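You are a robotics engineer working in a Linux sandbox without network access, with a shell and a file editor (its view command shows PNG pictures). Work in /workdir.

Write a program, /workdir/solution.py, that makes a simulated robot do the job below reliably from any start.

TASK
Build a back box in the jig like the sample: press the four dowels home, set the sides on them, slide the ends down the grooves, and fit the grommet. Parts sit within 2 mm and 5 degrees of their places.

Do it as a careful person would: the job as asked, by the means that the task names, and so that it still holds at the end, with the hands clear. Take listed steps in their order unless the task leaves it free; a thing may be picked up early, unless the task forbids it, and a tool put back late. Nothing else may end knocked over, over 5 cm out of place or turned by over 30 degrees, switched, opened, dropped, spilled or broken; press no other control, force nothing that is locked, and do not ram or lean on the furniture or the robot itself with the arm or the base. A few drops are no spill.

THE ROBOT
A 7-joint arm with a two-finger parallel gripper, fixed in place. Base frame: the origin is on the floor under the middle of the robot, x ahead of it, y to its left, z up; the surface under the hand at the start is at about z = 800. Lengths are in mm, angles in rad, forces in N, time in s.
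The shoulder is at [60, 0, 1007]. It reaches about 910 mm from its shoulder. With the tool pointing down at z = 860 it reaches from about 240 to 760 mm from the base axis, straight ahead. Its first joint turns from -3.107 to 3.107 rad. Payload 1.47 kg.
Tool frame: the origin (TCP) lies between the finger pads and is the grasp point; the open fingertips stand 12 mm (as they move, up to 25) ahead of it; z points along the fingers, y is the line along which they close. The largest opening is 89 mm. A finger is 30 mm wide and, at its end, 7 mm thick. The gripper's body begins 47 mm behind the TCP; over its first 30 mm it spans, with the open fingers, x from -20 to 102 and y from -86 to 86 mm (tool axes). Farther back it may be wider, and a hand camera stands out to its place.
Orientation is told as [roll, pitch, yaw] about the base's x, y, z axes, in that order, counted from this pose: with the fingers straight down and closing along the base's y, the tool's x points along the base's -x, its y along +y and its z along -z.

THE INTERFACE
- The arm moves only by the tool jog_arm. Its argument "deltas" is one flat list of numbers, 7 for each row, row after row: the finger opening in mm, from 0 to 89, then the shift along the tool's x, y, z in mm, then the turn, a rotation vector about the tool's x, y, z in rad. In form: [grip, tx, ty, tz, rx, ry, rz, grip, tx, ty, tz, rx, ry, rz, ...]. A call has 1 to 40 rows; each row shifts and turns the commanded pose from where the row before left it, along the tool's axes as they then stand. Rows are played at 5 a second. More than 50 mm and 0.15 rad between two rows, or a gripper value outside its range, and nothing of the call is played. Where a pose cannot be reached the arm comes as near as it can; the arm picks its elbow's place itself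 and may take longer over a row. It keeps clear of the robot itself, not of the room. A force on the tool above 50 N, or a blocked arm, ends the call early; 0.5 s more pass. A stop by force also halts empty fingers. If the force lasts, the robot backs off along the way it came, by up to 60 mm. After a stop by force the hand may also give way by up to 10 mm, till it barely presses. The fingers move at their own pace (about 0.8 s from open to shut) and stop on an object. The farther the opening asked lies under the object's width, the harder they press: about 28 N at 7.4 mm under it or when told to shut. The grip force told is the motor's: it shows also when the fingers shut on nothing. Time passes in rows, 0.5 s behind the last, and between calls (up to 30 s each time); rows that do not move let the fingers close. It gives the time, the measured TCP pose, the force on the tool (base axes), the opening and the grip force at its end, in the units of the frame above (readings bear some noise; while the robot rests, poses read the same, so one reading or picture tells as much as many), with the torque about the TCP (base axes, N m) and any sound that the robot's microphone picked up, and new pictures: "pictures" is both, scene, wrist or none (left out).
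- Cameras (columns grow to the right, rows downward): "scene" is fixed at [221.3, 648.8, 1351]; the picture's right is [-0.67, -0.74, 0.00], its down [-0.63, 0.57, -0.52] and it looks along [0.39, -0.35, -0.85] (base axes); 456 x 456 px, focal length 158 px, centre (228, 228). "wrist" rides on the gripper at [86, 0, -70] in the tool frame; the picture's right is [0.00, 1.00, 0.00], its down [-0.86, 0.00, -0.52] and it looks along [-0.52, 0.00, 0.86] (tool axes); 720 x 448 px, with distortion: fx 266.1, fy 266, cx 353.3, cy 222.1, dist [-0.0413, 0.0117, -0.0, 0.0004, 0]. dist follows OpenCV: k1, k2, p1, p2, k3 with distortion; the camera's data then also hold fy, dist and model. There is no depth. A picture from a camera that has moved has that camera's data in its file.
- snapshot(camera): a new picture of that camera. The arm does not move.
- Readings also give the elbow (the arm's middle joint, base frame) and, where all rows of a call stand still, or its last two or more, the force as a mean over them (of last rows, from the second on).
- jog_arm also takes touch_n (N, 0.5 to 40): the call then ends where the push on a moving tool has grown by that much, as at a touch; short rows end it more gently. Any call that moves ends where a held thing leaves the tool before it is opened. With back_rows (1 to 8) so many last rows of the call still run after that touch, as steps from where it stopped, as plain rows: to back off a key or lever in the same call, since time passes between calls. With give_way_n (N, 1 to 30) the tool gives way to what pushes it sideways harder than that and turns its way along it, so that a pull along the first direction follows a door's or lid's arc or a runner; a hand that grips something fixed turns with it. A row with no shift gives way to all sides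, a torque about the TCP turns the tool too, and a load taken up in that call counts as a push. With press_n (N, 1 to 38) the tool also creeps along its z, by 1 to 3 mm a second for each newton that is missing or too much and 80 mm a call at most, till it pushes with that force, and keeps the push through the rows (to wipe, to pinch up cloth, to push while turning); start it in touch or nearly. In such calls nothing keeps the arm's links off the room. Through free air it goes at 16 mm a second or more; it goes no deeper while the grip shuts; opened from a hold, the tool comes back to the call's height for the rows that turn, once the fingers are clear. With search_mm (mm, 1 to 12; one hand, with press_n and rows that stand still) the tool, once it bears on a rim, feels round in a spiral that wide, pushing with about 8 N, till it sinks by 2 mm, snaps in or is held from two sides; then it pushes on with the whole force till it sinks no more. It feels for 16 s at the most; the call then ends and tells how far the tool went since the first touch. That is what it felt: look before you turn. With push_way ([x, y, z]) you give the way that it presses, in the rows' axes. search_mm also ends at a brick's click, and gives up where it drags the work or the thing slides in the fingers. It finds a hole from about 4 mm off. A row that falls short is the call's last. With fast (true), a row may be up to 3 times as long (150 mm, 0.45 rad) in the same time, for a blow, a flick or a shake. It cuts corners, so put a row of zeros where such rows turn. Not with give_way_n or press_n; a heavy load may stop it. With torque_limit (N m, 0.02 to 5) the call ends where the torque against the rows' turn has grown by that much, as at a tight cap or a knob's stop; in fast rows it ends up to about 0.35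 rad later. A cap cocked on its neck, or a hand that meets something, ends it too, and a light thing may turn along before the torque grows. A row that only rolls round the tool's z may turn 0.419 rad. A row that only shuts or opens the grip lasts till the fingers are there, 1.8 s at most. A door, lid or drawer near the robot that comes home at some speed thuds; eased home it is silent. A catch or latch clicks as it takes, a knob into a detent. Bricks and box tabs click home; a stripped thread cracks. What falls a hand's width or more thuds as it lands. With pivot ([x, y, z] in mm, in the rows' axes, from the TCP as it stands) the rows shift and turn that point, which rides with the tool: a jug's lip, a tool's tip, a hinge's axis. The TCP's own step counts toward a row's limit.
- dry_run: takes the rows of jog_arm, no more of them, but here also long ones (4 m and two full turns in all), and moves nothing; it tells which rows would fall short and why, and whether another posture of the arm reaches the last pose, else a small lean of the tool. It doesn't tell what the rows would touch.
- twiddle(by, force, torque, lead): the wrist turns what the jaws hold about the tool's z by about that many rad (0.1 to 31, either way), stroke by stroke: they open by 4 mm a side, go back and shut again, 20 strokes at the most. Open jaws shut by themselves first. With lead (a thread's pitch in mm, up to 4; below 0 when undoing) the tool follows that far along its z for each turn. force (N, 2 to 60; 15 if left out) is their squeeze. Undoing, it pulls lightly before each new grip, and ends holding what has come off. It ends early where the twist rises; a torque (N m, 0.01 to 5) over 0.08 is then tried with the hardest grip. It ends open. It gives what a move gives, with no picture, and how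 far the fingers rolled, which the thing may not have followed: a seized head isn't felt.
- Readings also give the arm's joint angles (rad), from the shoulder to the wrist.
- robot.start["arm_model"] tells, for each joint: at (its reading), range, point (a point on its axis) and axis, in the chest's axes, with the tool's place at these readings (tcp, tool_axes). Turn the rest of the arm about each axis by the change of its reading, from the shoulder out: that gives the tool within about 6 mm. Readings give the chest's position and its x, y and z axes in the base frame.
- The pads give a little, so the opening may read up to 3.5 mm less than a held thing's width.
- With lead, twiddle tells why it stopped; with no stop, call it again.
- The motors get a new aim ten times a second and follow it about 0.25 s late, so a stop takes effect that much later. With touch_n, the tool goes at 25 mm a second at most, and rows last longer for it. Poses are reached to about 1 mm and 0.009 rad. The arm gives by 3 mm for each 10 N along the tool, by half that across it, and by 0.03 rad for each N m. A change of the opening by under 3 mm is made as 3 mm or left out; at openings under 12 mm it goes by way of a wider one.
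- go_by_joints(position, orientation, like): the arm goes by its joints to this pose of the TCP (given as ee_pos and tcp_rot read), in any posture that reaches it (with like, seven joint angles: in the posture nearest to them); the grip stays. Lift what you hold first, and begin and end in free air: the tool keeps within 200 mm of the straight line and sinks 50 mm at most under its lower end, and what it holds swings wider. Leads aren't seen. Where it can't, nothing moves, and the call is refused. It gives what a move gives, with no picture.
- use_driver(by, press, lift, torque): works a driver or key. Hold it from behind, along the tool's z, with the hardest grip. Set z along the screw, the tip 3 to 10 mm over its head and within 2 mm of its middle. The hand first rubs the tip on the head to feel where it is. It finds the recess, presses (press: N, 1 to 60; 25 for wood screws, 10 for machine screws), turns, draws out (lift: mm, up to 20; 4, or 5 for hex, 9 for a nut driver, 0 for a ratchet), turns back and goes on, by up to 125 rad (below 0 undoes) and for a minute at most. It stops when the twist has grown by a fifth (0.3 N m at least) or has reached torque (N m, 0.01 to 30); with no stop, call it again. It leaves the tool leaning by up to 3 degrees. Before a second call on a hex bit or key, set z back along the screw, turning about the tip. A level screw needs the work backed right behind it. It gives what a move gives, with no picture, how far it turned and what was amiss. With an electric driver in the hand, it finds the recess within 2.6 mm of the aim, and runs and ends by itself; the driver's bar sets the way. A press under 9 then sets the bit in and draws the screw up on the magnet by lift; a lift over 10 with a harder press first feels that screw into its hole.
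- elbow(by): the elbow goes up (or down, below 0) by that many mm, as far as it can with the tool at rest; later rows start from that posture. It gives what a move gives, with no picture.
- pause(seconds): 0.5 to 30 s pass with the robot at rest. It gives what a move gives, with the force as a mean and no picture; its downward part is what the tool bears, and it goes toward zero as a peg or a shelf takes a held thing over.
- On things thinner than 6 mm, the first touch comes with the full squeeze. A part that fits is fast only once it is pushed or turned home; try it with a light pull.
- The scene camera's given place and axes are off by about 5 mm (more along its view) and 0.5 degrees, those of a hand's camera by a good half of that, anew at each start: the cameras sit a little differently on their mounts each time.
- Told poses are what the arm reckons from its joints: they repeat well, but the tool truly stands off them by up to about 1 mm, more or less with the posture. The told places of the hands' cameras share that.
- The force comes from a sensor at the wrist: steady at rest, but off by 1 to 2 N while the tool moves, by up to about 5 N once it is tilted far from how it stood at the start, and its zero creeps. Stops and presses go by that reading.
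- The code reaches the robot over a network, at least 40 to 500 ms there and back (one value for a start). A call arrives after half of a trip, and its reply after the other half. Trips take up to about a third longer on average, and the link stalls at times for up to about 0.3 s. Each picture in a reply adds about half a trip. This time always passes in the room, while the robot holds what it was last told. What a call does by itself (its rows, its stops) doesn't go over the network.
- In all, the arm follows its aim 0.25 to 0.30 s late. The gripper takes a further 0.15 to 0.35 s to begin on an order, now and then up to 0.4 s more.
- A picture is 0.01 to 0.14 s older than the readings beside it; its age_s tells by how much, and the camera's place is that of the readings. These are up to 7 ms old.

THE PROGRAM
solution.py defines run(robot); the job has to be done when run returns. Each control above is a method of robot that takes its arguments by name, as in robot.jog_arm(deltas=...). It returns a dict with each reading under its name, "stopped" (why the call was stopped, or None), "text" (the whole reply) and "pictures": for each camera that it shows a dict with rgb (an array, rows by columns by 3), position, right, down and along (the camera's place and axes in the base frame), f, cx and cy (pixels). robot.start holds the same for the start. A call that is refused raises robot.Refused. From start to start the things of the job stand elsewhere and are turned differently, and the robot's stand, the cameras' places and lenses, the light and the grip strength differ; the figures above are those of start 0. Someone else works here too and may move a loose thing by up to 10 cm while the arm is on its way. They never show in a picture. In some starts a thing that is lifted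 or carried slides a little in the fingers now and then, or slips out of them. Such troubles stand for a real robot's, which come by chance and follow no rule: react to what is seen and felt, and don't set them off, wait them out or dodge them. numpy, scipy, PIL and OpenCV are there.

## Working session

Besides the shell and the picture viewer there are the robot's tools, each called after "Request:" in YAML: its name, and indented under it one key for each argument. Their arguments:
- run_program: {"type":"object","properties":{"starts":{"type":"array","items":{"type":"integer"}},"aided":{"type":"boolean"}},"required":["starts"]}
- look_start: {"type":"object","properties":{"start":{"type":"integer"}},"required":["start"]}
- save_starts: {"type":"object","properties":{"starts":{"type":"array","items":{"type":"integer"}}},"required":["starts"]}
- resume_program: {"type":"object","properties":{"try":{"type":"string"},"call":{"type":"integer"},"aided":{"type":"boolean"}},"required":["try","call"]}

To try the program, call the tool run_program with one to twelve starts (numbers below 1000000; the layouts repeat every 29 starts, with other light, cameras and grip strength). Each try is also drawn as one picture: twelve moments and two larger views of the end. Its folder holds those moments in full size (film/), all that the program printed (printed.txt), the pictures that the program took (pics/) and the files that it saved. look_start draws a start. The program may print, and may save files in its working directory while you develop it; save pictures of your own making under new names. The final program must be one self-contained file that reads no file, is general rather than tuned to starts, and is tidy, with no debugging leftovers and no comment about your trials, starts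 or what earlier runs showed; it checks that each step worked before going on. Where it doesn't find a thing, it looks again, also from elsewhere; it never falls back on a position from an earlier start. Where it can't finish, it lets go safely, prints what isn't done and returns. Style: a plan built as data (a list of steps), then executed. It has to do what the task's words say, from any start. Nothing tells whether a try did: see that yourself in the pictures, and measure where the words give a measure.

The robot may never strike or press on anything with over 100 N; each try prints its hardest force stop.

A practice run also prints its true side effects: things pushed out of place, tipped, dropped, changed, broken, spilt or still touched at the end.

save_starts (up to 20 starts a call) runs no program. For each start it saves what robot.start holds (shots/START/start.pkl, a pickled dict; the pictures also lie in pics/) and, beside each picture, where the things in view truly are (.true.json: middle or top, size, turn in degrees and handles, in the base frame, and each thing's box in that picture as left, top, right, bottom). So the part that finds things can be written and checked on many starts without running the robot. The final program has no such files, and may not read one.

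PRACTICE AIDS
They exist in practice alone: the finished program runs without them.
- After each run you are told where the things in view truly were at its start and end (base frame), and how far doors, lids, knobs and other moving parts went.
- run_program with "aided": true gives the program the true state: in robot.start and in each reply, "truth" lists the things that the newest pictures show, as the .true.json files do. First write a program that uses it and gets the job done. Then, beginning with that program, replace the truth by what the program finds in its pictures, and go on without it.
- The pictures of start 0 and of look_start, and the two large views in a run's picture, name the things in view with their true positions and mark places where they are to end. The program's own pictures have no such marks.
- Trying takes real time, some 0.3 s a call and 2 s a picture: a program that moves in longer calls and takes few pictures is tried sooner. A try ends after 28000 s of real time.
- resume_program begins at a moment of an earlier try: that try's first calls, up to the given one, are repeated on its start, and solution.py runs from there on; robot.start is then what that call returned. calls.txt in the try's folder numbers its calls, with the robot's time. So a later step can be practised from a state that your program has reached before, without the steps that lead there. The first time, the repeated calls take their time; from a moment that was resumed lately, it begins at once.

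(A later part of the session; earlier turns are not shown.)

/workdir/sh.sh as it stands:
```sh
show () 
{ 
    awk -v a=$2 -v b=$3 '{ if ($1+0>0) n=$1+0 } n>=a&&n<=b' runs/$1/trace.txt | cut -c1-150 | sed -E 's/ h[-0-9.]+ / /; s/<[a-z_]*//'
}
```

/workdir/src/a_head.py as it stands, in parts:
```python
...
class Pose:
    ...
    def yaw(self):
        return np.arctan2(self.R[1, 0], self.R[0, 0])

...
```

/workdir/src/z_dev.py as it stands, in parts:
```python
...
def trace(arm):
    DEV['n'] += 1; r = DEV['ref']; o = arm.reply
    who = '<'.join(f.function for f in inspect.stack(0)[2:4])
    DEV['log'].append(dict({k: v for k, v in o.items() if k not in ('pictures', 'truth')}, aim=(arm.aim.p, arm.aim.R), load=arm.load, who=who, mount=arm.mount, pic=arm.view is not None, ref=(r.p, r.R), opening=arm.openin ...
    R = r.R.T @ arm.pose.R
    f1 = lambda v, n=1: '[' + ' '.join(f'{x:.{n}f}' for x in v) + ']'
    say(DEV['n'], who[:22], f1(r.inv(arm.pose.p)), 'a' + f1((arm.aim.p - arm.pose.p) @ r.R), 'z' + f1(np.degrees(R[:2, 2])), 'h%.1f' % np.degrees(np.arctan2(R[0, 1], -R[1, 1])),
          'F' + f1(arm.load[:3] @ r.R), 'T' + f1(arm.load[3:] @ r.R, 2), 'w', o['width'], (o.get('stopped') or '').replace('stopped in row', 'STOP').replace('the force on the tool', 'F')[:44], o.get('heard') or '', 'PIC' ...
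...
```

Request:
run_program:
  starts: [1,3,7,20]
  aided: true

```text
start 1: the program ran to its end; ended at 637 s after 376 calls; force stops 1, the hardest at 61 N; side effects: bb side2 is still touched; picture: runs/014_start1/film.png
truly, at the start (base frame, mm): grooved side middle [244.0, 558.0, 821.0], turned 37.0 degrees; grooved side middle [119.0, 595.0, 821.0], turned 32.0 degrees; plain end middle [513.0, 358.0, 825.0], turned -38.0 degrees; notched end middle [550.0, 328.0, 825.0], turned -38.0 degrees; cable grommet middle [420.0, 339.0, 813.0], turned -171.0 degrees; wooden dowel middle [267.0, 412.0, 817.0], turned -38.0 degrees; wooden dowel middle [291.0, 393.0, 817.0], turned -38.0 degrees; wooden dowel middle [314.0, 375.0, 817.0], turned -38.0 degrees; wooden dowel middle [338.0, 356.0, 817.0], turned -38.0 degrees; plywood back middle [380.0, 482.0, 811.0], turned -38.0 degrees; sample box middle [662.0, 476.0, 826.0], turned -38.0 degrees; four-switch carton middle [405.0, 670.0, 815.0], turned 106.0 degrees; three-socket carton middle [495.0, 689.0, 829.0], turned -76.0 degrees
truly, at the end (base frame, mm): grooved side middle [407.0, 517.0, 837.0], turned 142.0 degrees; grooved side middle [353.0, 447.0, 860.0], turned -38.0 degrees; cable grommet middle [420.0, 339.0, 813.0], turned -171.0 degrees; plywood back middle [380.0, 483.0, 811.0], turned -38.0 degrees; four-switch carton middle [405.0, 670.0, 815.0], turned 106.0 degrees; three-socket carton middle [495.0, 689.0, 829.0], turned -76.0 degrees; two-socket carton middle [389.0, 727.0, 815.0], turned 105.0 degrees; sample box middle [662.0, 476.0, 826.0], turned -38.0 degrees; two-socket carton middle [373.0, 784.0, 815.0], turned -74.0 degrees; two-socket carton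 middle [256.0, 784.0, 815.0], turned -74.0 degrees; three-socket carton middle [475.0, 784.0, 835.0], turned -74.0 degrees; four-switch carton middle [358.0, 841.0, 815.0], turned 105.0 degrees; four-switch carton middle [240.0, 841.0, 815.0], turned 106.0 degrees; three-socket carton middle [455.0, 855.0, 835.0], turned -75.0 degrees; shipping carton lid middle [576.0, 834.0, 890.0], turned to -0.0 degrees (shut 0.0, open 170.0)
truly, parts that move: shipping carton lid turns from 0 (shut) to 170 (open) degrees: -0 at the start, -0 to -0 on the way, -0 at the end
near side: the near side did not find its way in
near side: the near side did not find its way in
near side: the near side did not find its way in
Not done: the near side could not be fitted

start 3: the program ran to its end; ended at 106 s after 24 calls; force stops 0; side effects: none; picture: runs/014_start3/film.png
truly, at the start (base frame, mm): grooved side middle [365.0, 461.0, 821.0], turned -47.0 degrees; grooved side middle [410.0, 677.0, 821.0], turned 161.0 degrees; plain end middle [668.0, 343.0, 825.0], turned -49.0 degrees; notched end middle [699.0, 306.0, 825.0], turned -49.0 degrees; cable grommet middle [698.0, 212.0, 813.0], turned 116.0 degrees; wooden dowel middle [437.0, 443.0, 817.0], turned -49.0 degrees; wooden dowel middle [457.0, 420.0, 817.0], turned -49.0 degrees; wooden dowel middle [476.0, 397.0, 817.0], turned -49.0 degrees; wooden dowel middle [496.0, 374.0, 817.0], turned -49.0 degrees
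truly, at the end (base frame, mm): grooved side middle [365.0, 461.0, 821.0], turned -47.0 degrees; grooved side middle [410.0, 677.0, 821.0], turned 161.0 degrees; plain end middle [668.0, 343.0, 825.0], turned -49.0 degrees; notched end middle [699.0, 306.0, 825.0], turned -49.0 degrees; cable grommet middle [698.0, 212.0, 813.0], turned 116.0 degrees
Not done: the plywood back was not found

start 7: the program ran to its end; ended at 112 s after 28 calls; force stops 0; side effects: none; picture: runs/014_start7/film.png
truly, at the start (base frame, mm): grooved side middle [336.0, 632.0, 821.0], turned 13.0 degrees; grooved side middle [196.0, 732.0, 821.0], turned 92.0 degrees; plain end middle [553.0, 356.0, 825.0], turned -52.0 degrees; notched end middle [583.0, 318.0, 825.0], turned -52.0 degrees; cable grommet middle [525.0, 211.0, 813.0], turned -65.0 degrees; wooden dowel middle [327.0, 466.0, 817.0], turned -52.0 degrees; wooden dowel middle [345.0, 442.0, 817.0], turned -52.0 degrees; wooden dowel middle [364.0, 418.0, 817.0], turned -52.0 degrees; wooden dowel middle [382.0, 395.0, 817.0], turned -52.0 degrees
truly, at the end (base frame, mm): grooved side middle [336.0, 632.0, 821.0], turned 13.0 degrees; grooved side middle [196.0, 732.0, 821.0], turned 92.0 degrees; plain end middle [553.0, 356.0, 825.0], turned -52.0 degrees; notched end middle [583.0, 318.0, 825.0], turned -52.0 degrees; cable grommet middle [525.0, 211.0, 813.0], turned -65.0 degrees
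Not done: the plywood back was not found

start 20: the program ran to its end; ended at 516 s after 254 calls; force stops 0; side effects: none; picture: runs/014_start20/film.png
truly, at the start (base frame, mm): grooved side middle [221.0, 618.0, 821.0], turned 105.0 degrees; grooved side middle [329.0, 406.0, 821.0], turned 128.0 degrees; plain end middle [519.0, 294.0, 825.0], turned -48.0 degrees; notched end middle [551.0, 258.0, 825.0], turned -48.0 degrees; cable grommet middle [573.0, 391.0, 813.0], turned 70.0 degrees; wooden dowel middle [287.0, 390.0, 817.0], turned -48.0 degrees; wooden dowel middle [307.0, 368.0, 817.0], turned -48.0 degrees; wooden dowel middle [327.0, 346.0, 817.0], turned -48.0 degrees; wooden dowel middle [347.0, 323.0, 817.0], turned -48.0 degrees; plywood back middle [410.0, 440.0, 811.0], turned -48.0 degrees
truly, at the end (base frame, mm): grooved side middle [377.0, 410.0, 837.0], turned -49.0 degrees; grooved side middle [443.0, 468.0, 837.0], turned 132.0 degrees; plain end middle [351.0, 505.0, 837.0], turned -48.0 degrees; notched end middle [468.0, 373.0, 837.0], turned -48.0 degrees; cable grommet middle [468.0, 373.0, 844.0], turned 132.0 degrees; plywood back middle [410.0, 439.0, 811.0], turned -48.0 degrees; four-switch carton middle [467.0, 620.0, 815.0], turned 96.0 degrees; two-socket carton middle [461.0, 679.0, 815.0], turned 95.0 degrees; three-socket carton middle [560.0, 623.0, 829.0], turned -86.0 degrees; two-socket carton middle [456.0, 738.0, 815.0], turned -84.0 degrees; two-socket carton middle [340.0, 759.0, 815.0], turned -84.0 degrees; three-socket carton middle [556.0, 721.0, 835.0], turned -84.0 degrees; sample box middle [687.0, 384.0, 826.0], turned -48.0 degrees; four-switch carton middle [451.0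, 797.0, 815.0], turned 95.0 degrees; four-switch carton middle [335.0, 818.0, 815.0], turned 96.0 degrees; three-socket carton middle [549.0, 793.0, 835.0], turned -85.0 degrees
truly, parts that move: shipping carton lid turns from 0 (shut) to 170 (open) degrees: -0 at the start, -0 to -0 on the way, -0 at the end
```

```bash
cd /workdir && cat >> sh.sh <<'E'
notes () { awk '{ if ($1+0>0) n=$1+0; else print n, $0 }' runs/$1/trace.txt | sed -E 's/ +/ /g; s/\[ /[/g; s/ \]/]/g; s/rpy \[-?0\. -?0\. /yaw[/g; s/([0-9]\.[0-9])[0-9]([] ])/\1\2/g;' | grep -E "${2:-.}"; }
E
. ./sh.sh; notes 014_start20 | grep -v "grip\|match dowel" | cut -c1-130; notes 014_start1 "STEP|sunk|released|proud|TROUBLE|height" | cut -c1-100
```

```text
 STEP find_jig
7 calib [410.2 439.6 -0.8 -0.5 1.6 5.9 -0. 0. 0.] 4 rms 0.47
7 tips [0. 0. 25.] 0.0 plywood [125.5 110.9 83.3]
7 STEP find_loose_parts
11 match far side [-258.5 -22.6 5.] yaw[153.1] 0.8 1.0 [0.7 0.4]
11 match far side [-265.8 -18.9 5.] yaw[153.1] 0.6 1.0 [0.6 0.2]
11 match far side [-251.4 -26.2 5.] yaw[153.1] 0.6 1.0 [0.5 0.4]
11 match far side [-274.0 -14.8 5.] yaw[-26.8] 0.5 0.9 [0.4 0.4]
11 match far side [-244.1 -29.9 5.] yaw[-26.8] 0.6 0.9 [0.2 0.5]
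11 match far side [-28.8 -82.7 5.] yaw[176.6] 0.9 1.0 [0.9 0.6]
11 match far side [-258.5 -22.6 5.] yaw[153.1] 0.8 1.0 [0.7 0.4]
11 match far side [-44.7 -81.8 5.] yaw[-3.3] 0.6 0.9 [0.3 0.4]
11 match far side [-20.7 -83.1 5.] yaw[176.5] 0.7 1.0 [0.6 0.4]
11 match far side [-11.7 -83.6 5.] yaw[176.6] 0.6 0.9 [0.4 0.2]
11 match far side [-28.8 -82.7 5.] yaw[176.6] 0.9 1.0 [0.8 0.6]
11 match far side [-36.8 -82.2 5.] yaw[176.6] 0.7 1.0 [0.7 0.5]
11 FOUND far side [-28.8 -82.7 5.] yaw[176.6]
11 FOUND near side [-258.5 -22.6 5.] yaw[153.1]
11 match grommet [-181.8 144.1 -2.5] yaw[142.9] 0.3 0.1 
11 match grommet [-174.6 137.7 -2.5] yaw[147.6] 0.3 0.1 
11 match grommet [-4.8 -268.7 -2.5] yaw[135.3] 0.2 0.8 
11 match grommet [-1.2 -272.1 -2.5] yaw[135.0] 0.1 0.9 
11 match grommet [-7.1 -267.1 -2.5] yaw[139.7] 0.2 0.7 
11 match grommet [-23.6 -247.3 -2.5] yaw[113.1] 0.2 0.5 
11 match grommet [144.6 89.8 -2.5] yaw[-150.8] 0.7 1.0 
11 match grommet [-11.5 -277.8 -2.5] yaw[46.2] 0.2 0.8 
11 match grommet [-10.9 -277.4 -2.5] yaw[47.8] 0.2 0.8 
11 match grommet [144.6 89.8 -2.5] yaw[-150.8] 0.7 1.0 
11 FOUND grommet [144.6 89.8 -2.5] yaw[-150.8]
11 STEP fit_part dowel 1
18 in hand [0. 0.2 0.] yaw[0.] 0.8 slid [-1.5 -0. -0.9] rpy [-0. 1.9 -0.] 0.84
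18 seat [-0.2 -0.0 0.] yaw[0.] 0.74
24 sunk 2.8 depth 3.9 offset [0.0 -0.4 4.1]
27 released [1.5 -0.1 7.4] rpy [0.5 2.9 -0.0] 0.94
30 proud 4.6
39 proud 0.1
40 STEP fit_part dowel 2
47 in hand [0. 0.4 0.] yaw[0.] 0.6 slid [-1.5 -0. -1.0] rpy [0. 1.1 -0.] 0.74
47 seat [-0.1 -0.1 0.] yaw[0.] 0.58
51 sunk 2.7 depth 3.8 offset [-0.3 -0.9 4.1]
55 released [0.6 0.1 7.4] rpy [0.2 -1.2 -0.] 1.0
58 proud 7.4
68 proud 0.1
69 STEP fit_part dowel 3
76 in hand [0. 0.5 0.] yaw[0.] 0.5 slid [0.1 0. 0.1] rpy [0. -2.9 -0.] 0.69
76 seat [-0.1 -0.1 0.] yaw[0.] 0.56
83 sunk 1.9 depth 2.8 offset [-0.2 0.7 5.1]
87 released [0.8 -0.2 7.4] rpy [0.6 -1.3 -0.] 0.9
90 proud 7.2
101 proud 0.1
102 STEP fit_part dowel 4
109 in hand [0. 0.6 0.] yaw[0.] 0.5 slid [-0.2 0. -0.5] rpy [0. -1.8 0.] 0.64
109 seat [-0.1 -0.3 0.] yaw[0.] 0.56
114 sunk 2.0 depth 3.0 offset [-0.2 0.1 5.]
118 released [-0.0 -0.3 7.4] rpy [0.5 -2.8 -0.0] 0.9
121 proud 7.2
130 proud 0.1
131 STEP fit_part far side
132 match far side [-28.6 -83.4 5.] yaw[176.7] 1.0 0.9 [1. 0.1]
135 match far side [-28.6 -83.6 5.] yaw[176.7] 0.9 0.9 [0.9 0.2]
138 in hand [0. 0.1 0.] yaw[-0.2] 0.7 slid [0.0 0. 0.9] rpy [0. -0.1 0.] 0.89
138 seat [0.1 -0.4 0.] yaw[0.] 0.83
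143 height 0.1 offset [0.1 -0.1 0.1]
145 released [-0.0 1.2 0.4] rpy [1.4 -0.0 0.] 0.78
148 proud 0.1
156 STEP fit_part near side
157 match near side [-258.8 -23.3 5.] yaw[153.1] 0.9 1.0 [0.9 0.1]
160 match near side [-258.8 -23.7 5.] yaw[153.1] 0.7 0.9 [0.7 0.2]
163 in hand [-0. 0.6 0.] yaw[-0.1] 0.7 slid [-0.0 0. 0.8] rpy [0. -0.0 0.] 0.88
163 seat [0.2 0.2 0.] yaw[0.] 0.84
169 height -0.1 offset [-0.1 -0.5 -0.1]
171 released [0.5 -0.2 1.3] rpy [0.5 -0.6 -0.] 0.93
175 proud 0.2
182 STEP fit_part plain end
183 match plain end [180.7 -14.8 9.] yaw[90.0] 0.9 0.9 
186 match plain end [180.5 -15.0 9.] yaw[89.9] 0.9 0.7 
189 in hand [-0. -0.0 0.] yaw[0.0] 0.8 slid [-0.2 -0. 0.3] rpy [0. 0.6 -0.] 0.89
189 seat [0.3 -0.8 0.] yaw[0.] 0.92
195 height -0.2 offset [-0.6 -0.2 -0.2]
197 released [-1.6 -0.7 3.4] rpy [-3.2 4.3 -0.1] 0.88
200 proud -0.2
207 STEP fit_part notched end
208 match notched end [228.3 -14.5 9.] yaw[90.0] 0.9 0.9 
211 match notched end [228.3 -14.7 9.] yaw[89.9] 0.9 0.8 
214 in hand [0. 0.2 0.] yaw[-0.1] 0.9 slid [-0.6 -0. -0.2] rpy [0. 0.1 -0.] 0.95
214 seat [-0.2 -0.4 0.] yaw[0.] 0.92
217 height 0.0 offset [-0.4 0.0 0.]
219 released [0.1 1.2 1.0] rpy [0.7 -0.3 -0.0] 0.9
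222 proud -0.0
229 STEP fit_part grommet
230 match grommet [144.5 89.7 -2.5] yaw[-151.2] 0.8 0.8 
233 match grommet [144.5 89.7 -2.5] yaw[-151.0] 0.7 0.8 
236 in hand [0. -0.1 -0.] yaw[-0.5] 0.7 slid [0.6 -0. -0.6] rpy [0. -1.2 -0.] 0.82
236 seat [-0.4 -0.9 0.] yaw[0.] 0.96
240 height -0.1 offset [0.6 0.2 -0.0]
242 released [-1.8 -0.1 -0.9] rpy [-0.4 3.3 -0.0] 0.91
245 proud 0.1
252 STEP inspect
254 match far side [0.1 43.7 20.9] rpy [-0.3 0.3 179.9] 0.9 1.0 [0.9 0.3]
254 final [-0.1 0.2 -0.0] rpy [-0.3 0.3 -0.0] 0.94
254 match near side [0.0 -44.4 20.8] rpy [0.0 -0.2 -0.1] 0.9 0.9 [0.9 0.3]
254 final [0.0 -0.4 -0.1] rpy [0.0 -0.2 -0.1] 0.91
254 match plain end [-88.5 -0.0 20.1] rpy [0.4 0.2 90.1] 0.9 0.9 
254 final [-0.0 0.5 -0.8] rpy [0.4 0.2 0.1] 0.93
254 match notched end [87.8 -1.0 21.2] rpy [-0.2 0.1 89.8] 0.9 0.9 
254 final [-1.0 0.1 0.2] rpy [-0.2 0.1 -0.1] 0.92
254 match grommet [88.1 -1.1 28.7] rpy [-0.7 0.3 89.8] 0.7 0.8 
254 final [-1.1 -0.1 0.2] rpy [-0.7 0.3 -0.1] 0.78
 STEP find_jig
7 STEP find_loose_parts
11 STEP fit_part dowel 1
24 sunk 1.4 depth 2.7 offset [0.2 -0.6 5.2]
28 released [-1.1 0.6 7.5] rpy [0.7 8.0 0.1] 0.71
32 proud 7.47
43 proud 0.17
44 STEP fit_part dowel 2
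55 sunk 0.1 depth 3.0 offset [-0.0 0.1 4.9]
63 sunk -0.1 depth 2.8 offset [-2.3 0.2 5.1]
69 sunk 0.0 depth 2.8 offset [-0.6 1.1 5.1]
77 sunk 0.1 depth 3.0 offset [1.0 1.1 4.9]
85 sunk 0.1 depth 2.8 offset [1.9 0.1 5.1]
91 sunk 0.2 depth 3.1 offset [1.0 -1.1 4.8]
98 sunk 1.6 depth 4.8 offset [-0.1 -2.4 3.1]
102 released [2.3 1.5 7.5] rpy [-1.2 -7.2 0.1] 0.84
105 proud 7.37
117 proud 0.17
118 STEP fit_part dowel 3
133 sunk 2.1 depth 2.8 offset [0.3 0.1 5.2]
137 released [0.3 0.7 7.5] rpy [-0.0 -2.3 -0.0] 0.97
140 proud 7.27
150 proud 0.07
151 STEP fit_part dowel 4
163 sunk 2.2 depth 2.7 offset [-0.0 0.3 5.3]
167 released [-0.1 0.8 7.5] rpy [-0.7 -1.3 -0.] 0.97
170 proud 7.37
181 proud -0.93
182 STEP fit_part far side
196 height 7.8 offset [0.3 -0.0 7.8]
198 released [-0.0 1.2 1.0] rpy [-0.6 -0.2 -0.] 0.94
201 proud 0.27
209 STEP fit_part near side
247 TROUBLE the near side did not find its way in
321 TROUBLE the near side did not find its way in
375 TROUBLE the near side did not find its way in
```

```bash
cd /workdir && ls && wc -l src/* && cat build.sh sh.sh && cat src/a_head.py src/b_view.py
```

```text
base.py
base2.py
base3.py
build.sh
cal0.py
dev.py
dump.py
e1.py
e2.py
ex1.py
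ex2.py
ex3.py
ex4.py
ex5.py
fitk.py
he1.npy
kin.py
lay.py
mkexp.py
mont.py
pics
runs
sh.sh
shots
solution.py
src
src_old
st1.py
start0
t.py
t1.py
t2.py
t3.py
t4.py
t5.py
t6.py
t7.py
t8.py
t9.py
trace.txt
v
vis0.py
zoom.py
   69 src/a_head.py
  310 src/b_view.py
  122 src/c_find.py
  176 src/d_arm.py
  431 src/f_job.py
   16 src/y_run.py
   26 src/z_dev.py
 1150 total
cat src/[a-z]_*.py > solution.py && python3 -c "import solution" && date
show () 
{ 
    awk -v a=$2 -v b=$3 '{ if ($1+0>0) n=$1+0 } n>=a&&n<=b' runs/$1/trace.txt | cut -c1-150 | sed -E 's/ h[-0-9.]+ / /; s/<[a-z_]*//'
}
notes () { awk '{ if ($1+0>0) n=$1+0; else print n, $0 }' runs/$1/trace.txt | sed -E 's/ +/ /g; s/\[ /[/g; s/ \]/]/g; s/rpy \[-?0\. -?0\. /yaw[/g; s/([0-9]\.[0-9])[0-9]([] ])/\1\2/g;' | grep -E "${2:-.}"; }
"""Builds a back box in the jig: four dowels, two sides, two ends and a grommet."""
from dataclasses import dataclass, replace
from itertools import product

import cv2
import numpy as np
from scipy.optimize import least_squares
from scipy.spatial.transform import Rotation

X, Y, UP = np.eye(3)
FINGERS_DOWN = np.diag([-1.0, 1.0, -1.0])


# ---------------------------------------------------------------- geometry

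def turn(vector):
    return Rotation.from_rotvec(vector).as_matrix()


def turn_of(matrix):
    return Rotation.from_matrix(matrix).as_rotvec()


def unit(vector):
    return vector / (np.linalg.norm(vector, axis=-1, keepdims=True) + 1e-12)


def wrap(angle, period=2 * np.pi):
    return (angle + period / 2) % period - period / 2


class Pose:
    """A place p (mm) and axes R; pose * other chains them, pose(points) carries points over."""

    def __init__(self, p=(0, 0, 0), R=None, yaw=0.0):
        self.p = np.array(p, float)
        self.R = turn(yaw * UP) if R is None else np.array(R, float)

    def __call__(self, *points):
        return np.asarray(points[0] if len(points) == 1 else points, float) @ self.R.T + self.p

    def __mul__(self, other):
        return Pose(self(other.p), self.R @ other.R)

    @property
    def inv(self):
        return Pose(-self.p @ self.R, self.R.T)

    @property
    def yaw(self):
        return np.arctan2(self.R[1, 0], self.R[0, 0])

    def moved(self, shift):
        """Shifted along the base axes."""
        return Pose(self.p + shift, self.R)

    def turned(self, vector, pivot):
        """Turned about a point, in the base axes."""
        matrix = turn(vector)
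        return Pose(pivot + matrix @ (self.p - pivot), matrix @ self.R)

    def nudged(self, step):
        """Shifted by step[:3] and turned by step[3:], in its own axes."""
        return self * Pose(step[:3], turn(step[3:]))

    def gap_to(self, other):
        """Shift and turn, in the base axes, that lead from this pose to the other."""
        return np.r_[other.p - self.p, turn_of(other.R @ self.R.T)]


# ---------------------------------------------------------------- pictures

class View:
    """One wrist picture. mount corrects the told place of the camera."""

    def __init__(self, picture, tool, opening, mount):
        self.rgb = picture["rgb"]
        self.smooth = cv2.GaussianBlur(self.rgb.astype(np.float32), (0, 0), 0.6)
        u, _, v = np.linalg.svd(np.array([picture[k] for k in ("right", "down", "along")], float).T)
        self.told = Pose(picture["position"], u @ v)
        self.focal = np.array([picture["f"], picture.get("fy", picture["f"])])
        self.centre = np.array([picture["cx"], picture["cy"]])
        self.lens = np.array(picture.get("dist", np.zeros(5)), float)
        self.tool, self.opening = tool, opening
        self.pose = self.told.nudged(mount)

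    def bend(self, xy):
        k1, k2, p1, p2, k3 = self.lens
        x, y = xy[..., 0], xy[..., 1]
        r2 = x * x + y * y
        gain = 1 + r2 * (k1 + r2 * (k2 + r2 * k3))
        return np.stack([x * gain + 2 * p1 * x * y + p2 * (r2 + 2 * x * x),
                         y * gain + 2 * p2 * x * y + p1 * (r2 + 2 * y * y)], -1)

    def pixel(self, points):
        q = (np.asarray(points, float) - self.pose.p) @ self.pose.R
        xy = np.clip(q[..., :2] / np.maximum(q[..., 2:], 1e-3), -3, 3)
        return self.bend(xy) * self.focal + self.centre

    def ray(self, pixels):
        bent = (np.asarray(pixels, float) - self.centre) / self.focal
        xy = bent.copy()
        for _ in range(8):
            xy += bent - self.bend(xy)
        return np.concatenate([xy, np.ones_like(xy[..., :1])], -1) @ self.pose.R.T

    def at_height(self, pixels, z):
        ray = self.ray(pixels)
        return self.pose.p + ray * ((z - self.pose.p[2]) / ray[..., 2:])

    def sample(self, pixels, image=None):
        image = self.smooth if image is None else image
        flat = np.asarray(pixels, np.float32).reshape(-1, 2)
        flat = np.pad(flat, ((0, 1024 - len(flat) % 1024), (0, 0))).reshape(-1, 1024, 2)
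        values = cv2.remap(image, flat, None, cv2.INTER_CUBIC, borderMode=cv2.BORDER_REPLICATE)
        shape = np.shape(pixels)[:-1]
        return values.reshape((-1,) + image.shape[2:])[:int(np.prod(shape))].reshape(shape + image.shape[2:])

    def sees(self, points, margin=3):
        """Which points lie in the picture and not behind the hand."""
        pixels = self.pixel(points)
        rows, columns = self.rgb.shape[:2]
        inside = (pixels > margin).all(-1) & (pixels < [columns - margin, rows - 32]).all(-1)
        return inside & ~fingers(self.opening).hides(self.tool.inv(self.pose.p), self.tool.inv(points))


class Block:
    def __init__(self, xs, ys, zs):
        self.low, self.high = np.array([xs, ys, zs], float).T

    def holds(self, points):
        return ((points > self.low) & (points < self.high)).all(-1)

    def hides(self, eye, points):
        way = points - eye
        way = np.where(np.abs(way) < 1e-9, 1e-9, way)
        a, b = (self.low + 0.02 - eye) / way, (self.high - 0.02 - eye) / way
        enter, leave = np.minimum(a, b).max(-1), np.maximum(a, b).min(-1)
        return (enter < leave) & (enter < 1) & (leave > 0)


class Shape:
    """A part made of blocks, with points along its edges."""

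    def __init__(self, blocks, spacing=None):
        self.blocks = blocks
        self.low = np.min([b.low for b in blocks], 0)
        self.high = np.max([b.high for b in blocks], 0)
        if spacing:
            self.points, self.ways = self.edge_points(spacing)

    def holds(self, points):
        return np.any([b.holds(points) for b in self.blocks], 0)

    def hides(self, eye, points):
        return np.any([b.hides(eye, points) for b in self.blocks], 0)

    def edge_points(self, spacing):
        found = {}
        for axis in range(3):
            along, u, v = np.roll(np.eye(3), -axis, 0)
            cuts = np.unique([[b.low[axis], b.high[axis]] for b in self.blocks])
            stations = []
            for a, b in zip(cuts, cuts[1:]):
                count = int(np.clip((b - a) / spacing, 2, 24)) if b - a > 2 else 0
                stations += list(a + (b - a) * (np.arange(count) + 0.5) / max(count, 1))
            corners = {(p @ u, q @ v) for b in self.blocks for p in (b.low, b.high) for q in (b.low, b.high)}
            for cu, cv in corners:
                points = np.outer(stations, along) + cu * u + cv * v
                filled = sum(self.holds(points + 0.05 * (i * u + j * v)).astype(int) for i in (-1, 1) for j in (-1, 1))
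                found.update({tuple(p): along for p in points[filled % 2 == 1]})
        return np.array(list(found)), np.array(list(found.values()))

    def edges(self, eye):
        shown = ~self.hides(eye, self.points)
        return self.points[shown], self.ways[shown]

    def only(self, chosen):
        """The same part with only the edge points that chosen(x, y, z) picks."""
        some, keep = Shape(self.blocks), chosen(*self.points.T)
        some.points, some.ways = self.points[keep], self.ways[keep]
        return some


class Rounded(Shape):
    """A part whose outer corners, seen along y, are rounded."""
    RADIUS = 3

    def edges(self, eye):
        points, ways = super().edges(eye)
        beyond = np.sign(points) * np.maximum(np.abs(points) - self.high + self.RADIUS, 0) * [1, 0, 1]
        corner = (beyond[:, ::2] != 0).all(-1, keepdims=True)
        return points + corner * (self.RADIUS * unit(beyond) - beyond), ways


class Rod(Shape):
    """A round pin along z, with chamfered ends; its outline depends on the viewpoint."""

    def __init__(self, radius, length):
        super().__init__([Block((-radius, radius), (-radius, radius), (-length / 2, length / 2))], 5)
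        self.radius, self.half = radius, length / 2

    def edges(self, eye):
        toward = unit(eye * [1, 1, 0])
        across = np.cross(UP, toward)
        heights = np.linspace(1.5 - self.half, self.half - 1.5, 12)
        points = [s * self.radius * across + h * UP for s in (-1, 1) for h in heights]
        ways = [UP] * len(points)
        for end in (-1, 1):
            outward = -toward if end * eye[2] > self.half else toward
            for a in np.linspace(-1.1, 1.1, 7):
                spoke = np.cos(a) * outward + np.sin(a) * across
                points.append((self.radius - 0.3) * spoke + end * (self.half - 0.3) * UP)
                ways.append(np.cross(UP, spoke))
        return np.array(points), np.array(ways)


class Plate(Shape):
    """The top of the plywood back: its outline and its holes."""

    def __init__(self, length, width, holes, radius):
        super().__init__([Block((-length / 2, length / 2), (-width / 2, width / 2), (-10, 0))], 4)
        top = self.points[:, 2] == 0
        spokes = np.array([turn(a * UP) @ X for a in np.linspace(0, 2 * np.pi, 12, endpoint=False)])
        self.points = np.vstack([self.points[top]] + [(x, y, 0) + radius * spokes for x, y in holes])
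        self.ways = np.vstack([self.ways[top]] + [np.cross(UP, spokes)] * len(holes))


class Group:
    """Several placed shapes taken as one, with the edges that lie near a point."""

    def __init__(self, members, point, radius):
        self.members, self.point, self.radius = members, point, radius

    def edges(self, eye):
        found = [(pose, *shape.edges(pose.inv(eye))) for shape, pose in self.members]
        points = np.vstack([pose(points) for pose, points, _ in found])
        ways = np.vstack([ways @ pose.R.T for pose, _, ways in found])
        shown = np.linalg.norm((points - self.point)[:, :2], axis=1) < self.radius
        for shape, pose in self.members:
            shown &= ~shape.hides(pose.inv(eye), pose.inv(points + 0.001 * (eye - points))) | isinstance(shape, Rod)
        return points[shown], ways[shown]


def fingertip(opening):
    """How far the fingertips stand ahead of the TCP."""
    return np.interp(opening, [0, 30, 40, 60, 89], [25, 25, 24, 21, 12.4])


def fingers(opening):
    """The room that the fingers and their links take up, in the tool's axes."""
    tip, half = fingertip(opening), opening / 2
    stages = ((0, 5, 8), (5, 42, 13), (42, 50, 18), (50, 57, 26), (57, 64, 34), (64, 72, 44))
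    return Shape([Block((-15.5, 15.5), sorted((sign * half, sign * (half + thickness))), (tip - end, tip - start))
                  for sign in (-1, 1) for start, end, thickness in stages])


def hand_points(opening):
    """Points all over the fingers, the gripper's body and the wrist, in the tool's axes."""
    body = [Block((-20, 102), (-half, half), (-77, -45)) for half in (28, 57, 86)]
    return Shape(fingers(opening).blocks + body + [Block((-45, 45), (-50, 50), (-250, -85))], 6).points


class Profiles:
    """The colour steps across a shape's edges, where a guess of its pose puts them in one view."""
    STEP = 0.25

    def __init__(self, view, shape, guess, reach, others=()):
        self.steps = np.arange(-reach, reach + 1e-6, self.STEP)
        points, ways = shape.edges(guess.inv(view.pose.p))
        shown = view.sees(guess(points))
        for other, pose in others:
            shown &= ~other.hides(pose.inv(view.pose.p), pose.inv(guess(points)))
        self.points, ways = points[shown], ways[shown]
        self.pixels = view.pixel(guess(self.points))
        along = unit(view.pixel(guess(self.points + 0.1 * ways)) - self.pixels)
        self.across = along[:, ::-1] * [1, -1]
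        grid = (self.pixels[:, None, None] + self.across[:, None, None] * self.steps[:, None, None]
                + along[:, None, None] * np.array([-1.2, 0, 1.2])[:, None])
        colour = np.sqrt(np.maximum(view.sample(grid).mean(2), 0) + 8)
        self.strength = np.linalg.norm(np.gradient(colour, self.STEP, axis=1), axis=-1)
        self.slope = np.stack([self.offsets(view, guess.nudged(n)) / n.sum()
                               for n in np.diag([0.1] * 3 + [0.001] * 3)], -1)

    def offsets(self, view, pose):
        return ((view.pixel(pose(self.points)) - self.pixels) * self.across).sum(-1)

    def support(self, nudges):
        """For each nudge of the pose, how much of the edges then lies on colour steps."""
        index = np.rint((nudges @ self.slope.T - self.steps[0]) / self.STEP).astype(int)
        worth = self.strength / (self.strength + 0.4)
        values = worth[np.arange(len(worth)), np.clip(index, 0, len(self.steps) - 1)]
        return np.where((index >= 0) & (index < len(self.steps)), values, 0.15).sum(-1)

    def peaks(self):
        """Offset (pixels) and weight of the colour step that each edge point belongs to."""
        near = self.strength * np.exp(-(self.steps / self.steps[-1]) ** 2)
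        rows = np.arange(len(near))
        index = np.clip(near.argmax(1), 2, len(self.steps) - 3)
        a, b, c = (self.strength[rows, index + k] for k in (-2, 0, 2))
        shift = np.clip((a - c) / np.minimum(a - 2 * b + c, -1e-6), -2, 2)
        return np.stack([self.steps[index] + shift * self.STEP, (b / (b + 0.4)) ** 2 * (b > 0.12)])


def fit(views, shape, guess, slack, others=()):
    """Lays a shape's edges on the pictures; slack is how far off the guess may be, in its own six axes.

    Returns the pose and the share of the edge points that then lie on an edge in the pictures.
    """
    slack = np.array(slack, float)
    free = slack > 0

    def profiles(pose, reach):
        found = [Profiles(view, shape, pose, reach, others) for view in views]
        return found, np.vstack([f.slope for f in found])

    _, slope = profiles(guess, 1)
    if len(slope) < 8:
        return guess, 0.0
    found, _ = profiles(guess, np.clip(np.ceil(np.percentile(np.abs(slope) @ slack, 80)), 3, 40))
    random, spread, best = np.random.default_rng(0), slack, np.zeros((1, 6))
    for count in (4000, 1000, 1000, 1000, 500):
        trials = best[random.integers(len(best), size=count)] + random.uniform(-1, 1, (count, 6)) * spread
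        trials = np.vstack([best, np.clip(trials, -slack, slack)])
        best = trials[np.argsort(-sum(f.support(trials) for f in found))[:12]]
        spread = spread * 0.4
    total = best[0]
    pose, prior = guess.nudged(total), np.diag(0.1 / slack[free] ** 2)
    for reach in (2, 1.5, 1.5):
        found, slope = profiles(pose, reach)
        if len(slope) < 8:
            return guess, 0.0
        offsets, weights = np.hstack([f.peaks() for f in found])
        step = np.zeros(6)
        for _ in range(6):
            misfit = offsets - slope @ step
            weighted = slope[:, free].T * weights / (1 + (misfit / 0.5) ** 2)
            step[free] = np.linalg.solve(weighted @ slope[:, free] + prior, weighted @ offsets - prior @ total[free])
        pose, total = pose.nudged(step), total + step
    return pose, float(np.mean((np.abs(misfit) < 0.6) & (weights > 0.08)))


def calibrate(views, back, height):
    """Finds the back and the camera's true place on the hand together, from views turned several ways."""
    marks = []
    for view in views:
        pose, share = fit([view], BACK, back, (6, 6, 6, 0.015, 0.015, 0.03))
        if share > 0.5:
            found = Profiles(view, BACK, pose, 1.5)
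            marks.append((view, found, *found.peaks()))
    if len(marks) < 3:
        return None

    def misfit(values):
        pose, parts = Pose((*values[:2], height), yaw=values[2]), [values[3:6] / 10, values[6:] / 0.01]
        for view, found, offsets, weights in marks:
            view.pose = view.told.nudged(values[3:])
            parts.append((found.offsets(view, pose) - offsets) * np.sqrt(weights))
        return np.concatenate(parts)

    values = least_squares(misfit, np.r_[back.p[:2], back.yaw, np.zeros(6)], x_scale="jac").x
    values = least_squares(misfit, values, x_scale="jac", loss="soft_l1", f_scale=0.3).x
    note("calib", values, len(marks), "rms", np.sqrt(np.mean(misfit(values) ** 2)))  #dev
    return Pose((*values[:2], height), yaw=values[2]), values[3:]


# The parts, each about its middle, as they stand in the box (z up).
HOLES = [(x, y) for y in (44, -44) for x in (-62, 62)]
BACK = Plate(200, 100, HOLES, 3.1)
DOWEL = Rod(3, 26)
SIDE = Shape([Block((-100, 100), (-6, 1), (-21, 21))]
             + [Block(xs, (1, 6), (-21, 21)) for xs in ((-100, -92.2), (-83.8, 83.8), (92.2, 100))], 3)
PLAIN_END = Shape([Block((-42.5, 42.5), (-4, 4), (-21, 21))], 2.5)
NOTCHED_END = Shape([Block((-42.5, 42.5), (-4, 4), (-21, -1))]
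                    + [Block(xs, (-4, 4), (-1, 21)) for xs in ((-42.5, -9), (9, 42.5))], 2.5)
GROMMET = Rounded([Block((-8.5, 8.5), (-4.3, 4.3), (-8.5, 13.5))]
                  + [Block((-13.5, 13.5), ys, (-13.5, 13.5)) for ys in ((-7.3, -4.3), (4.3, 7.3))], 2)
GROOVES = SIDE.only(lambda x, y, z: (abs(abs(x) - 88) < 4.3) & (y > 0) & (y < 6) & (z == 21))
NOTCH = NOTCHED_END.only(lambda x, y, z: (abs(x) == 9) & (z == 21))
```

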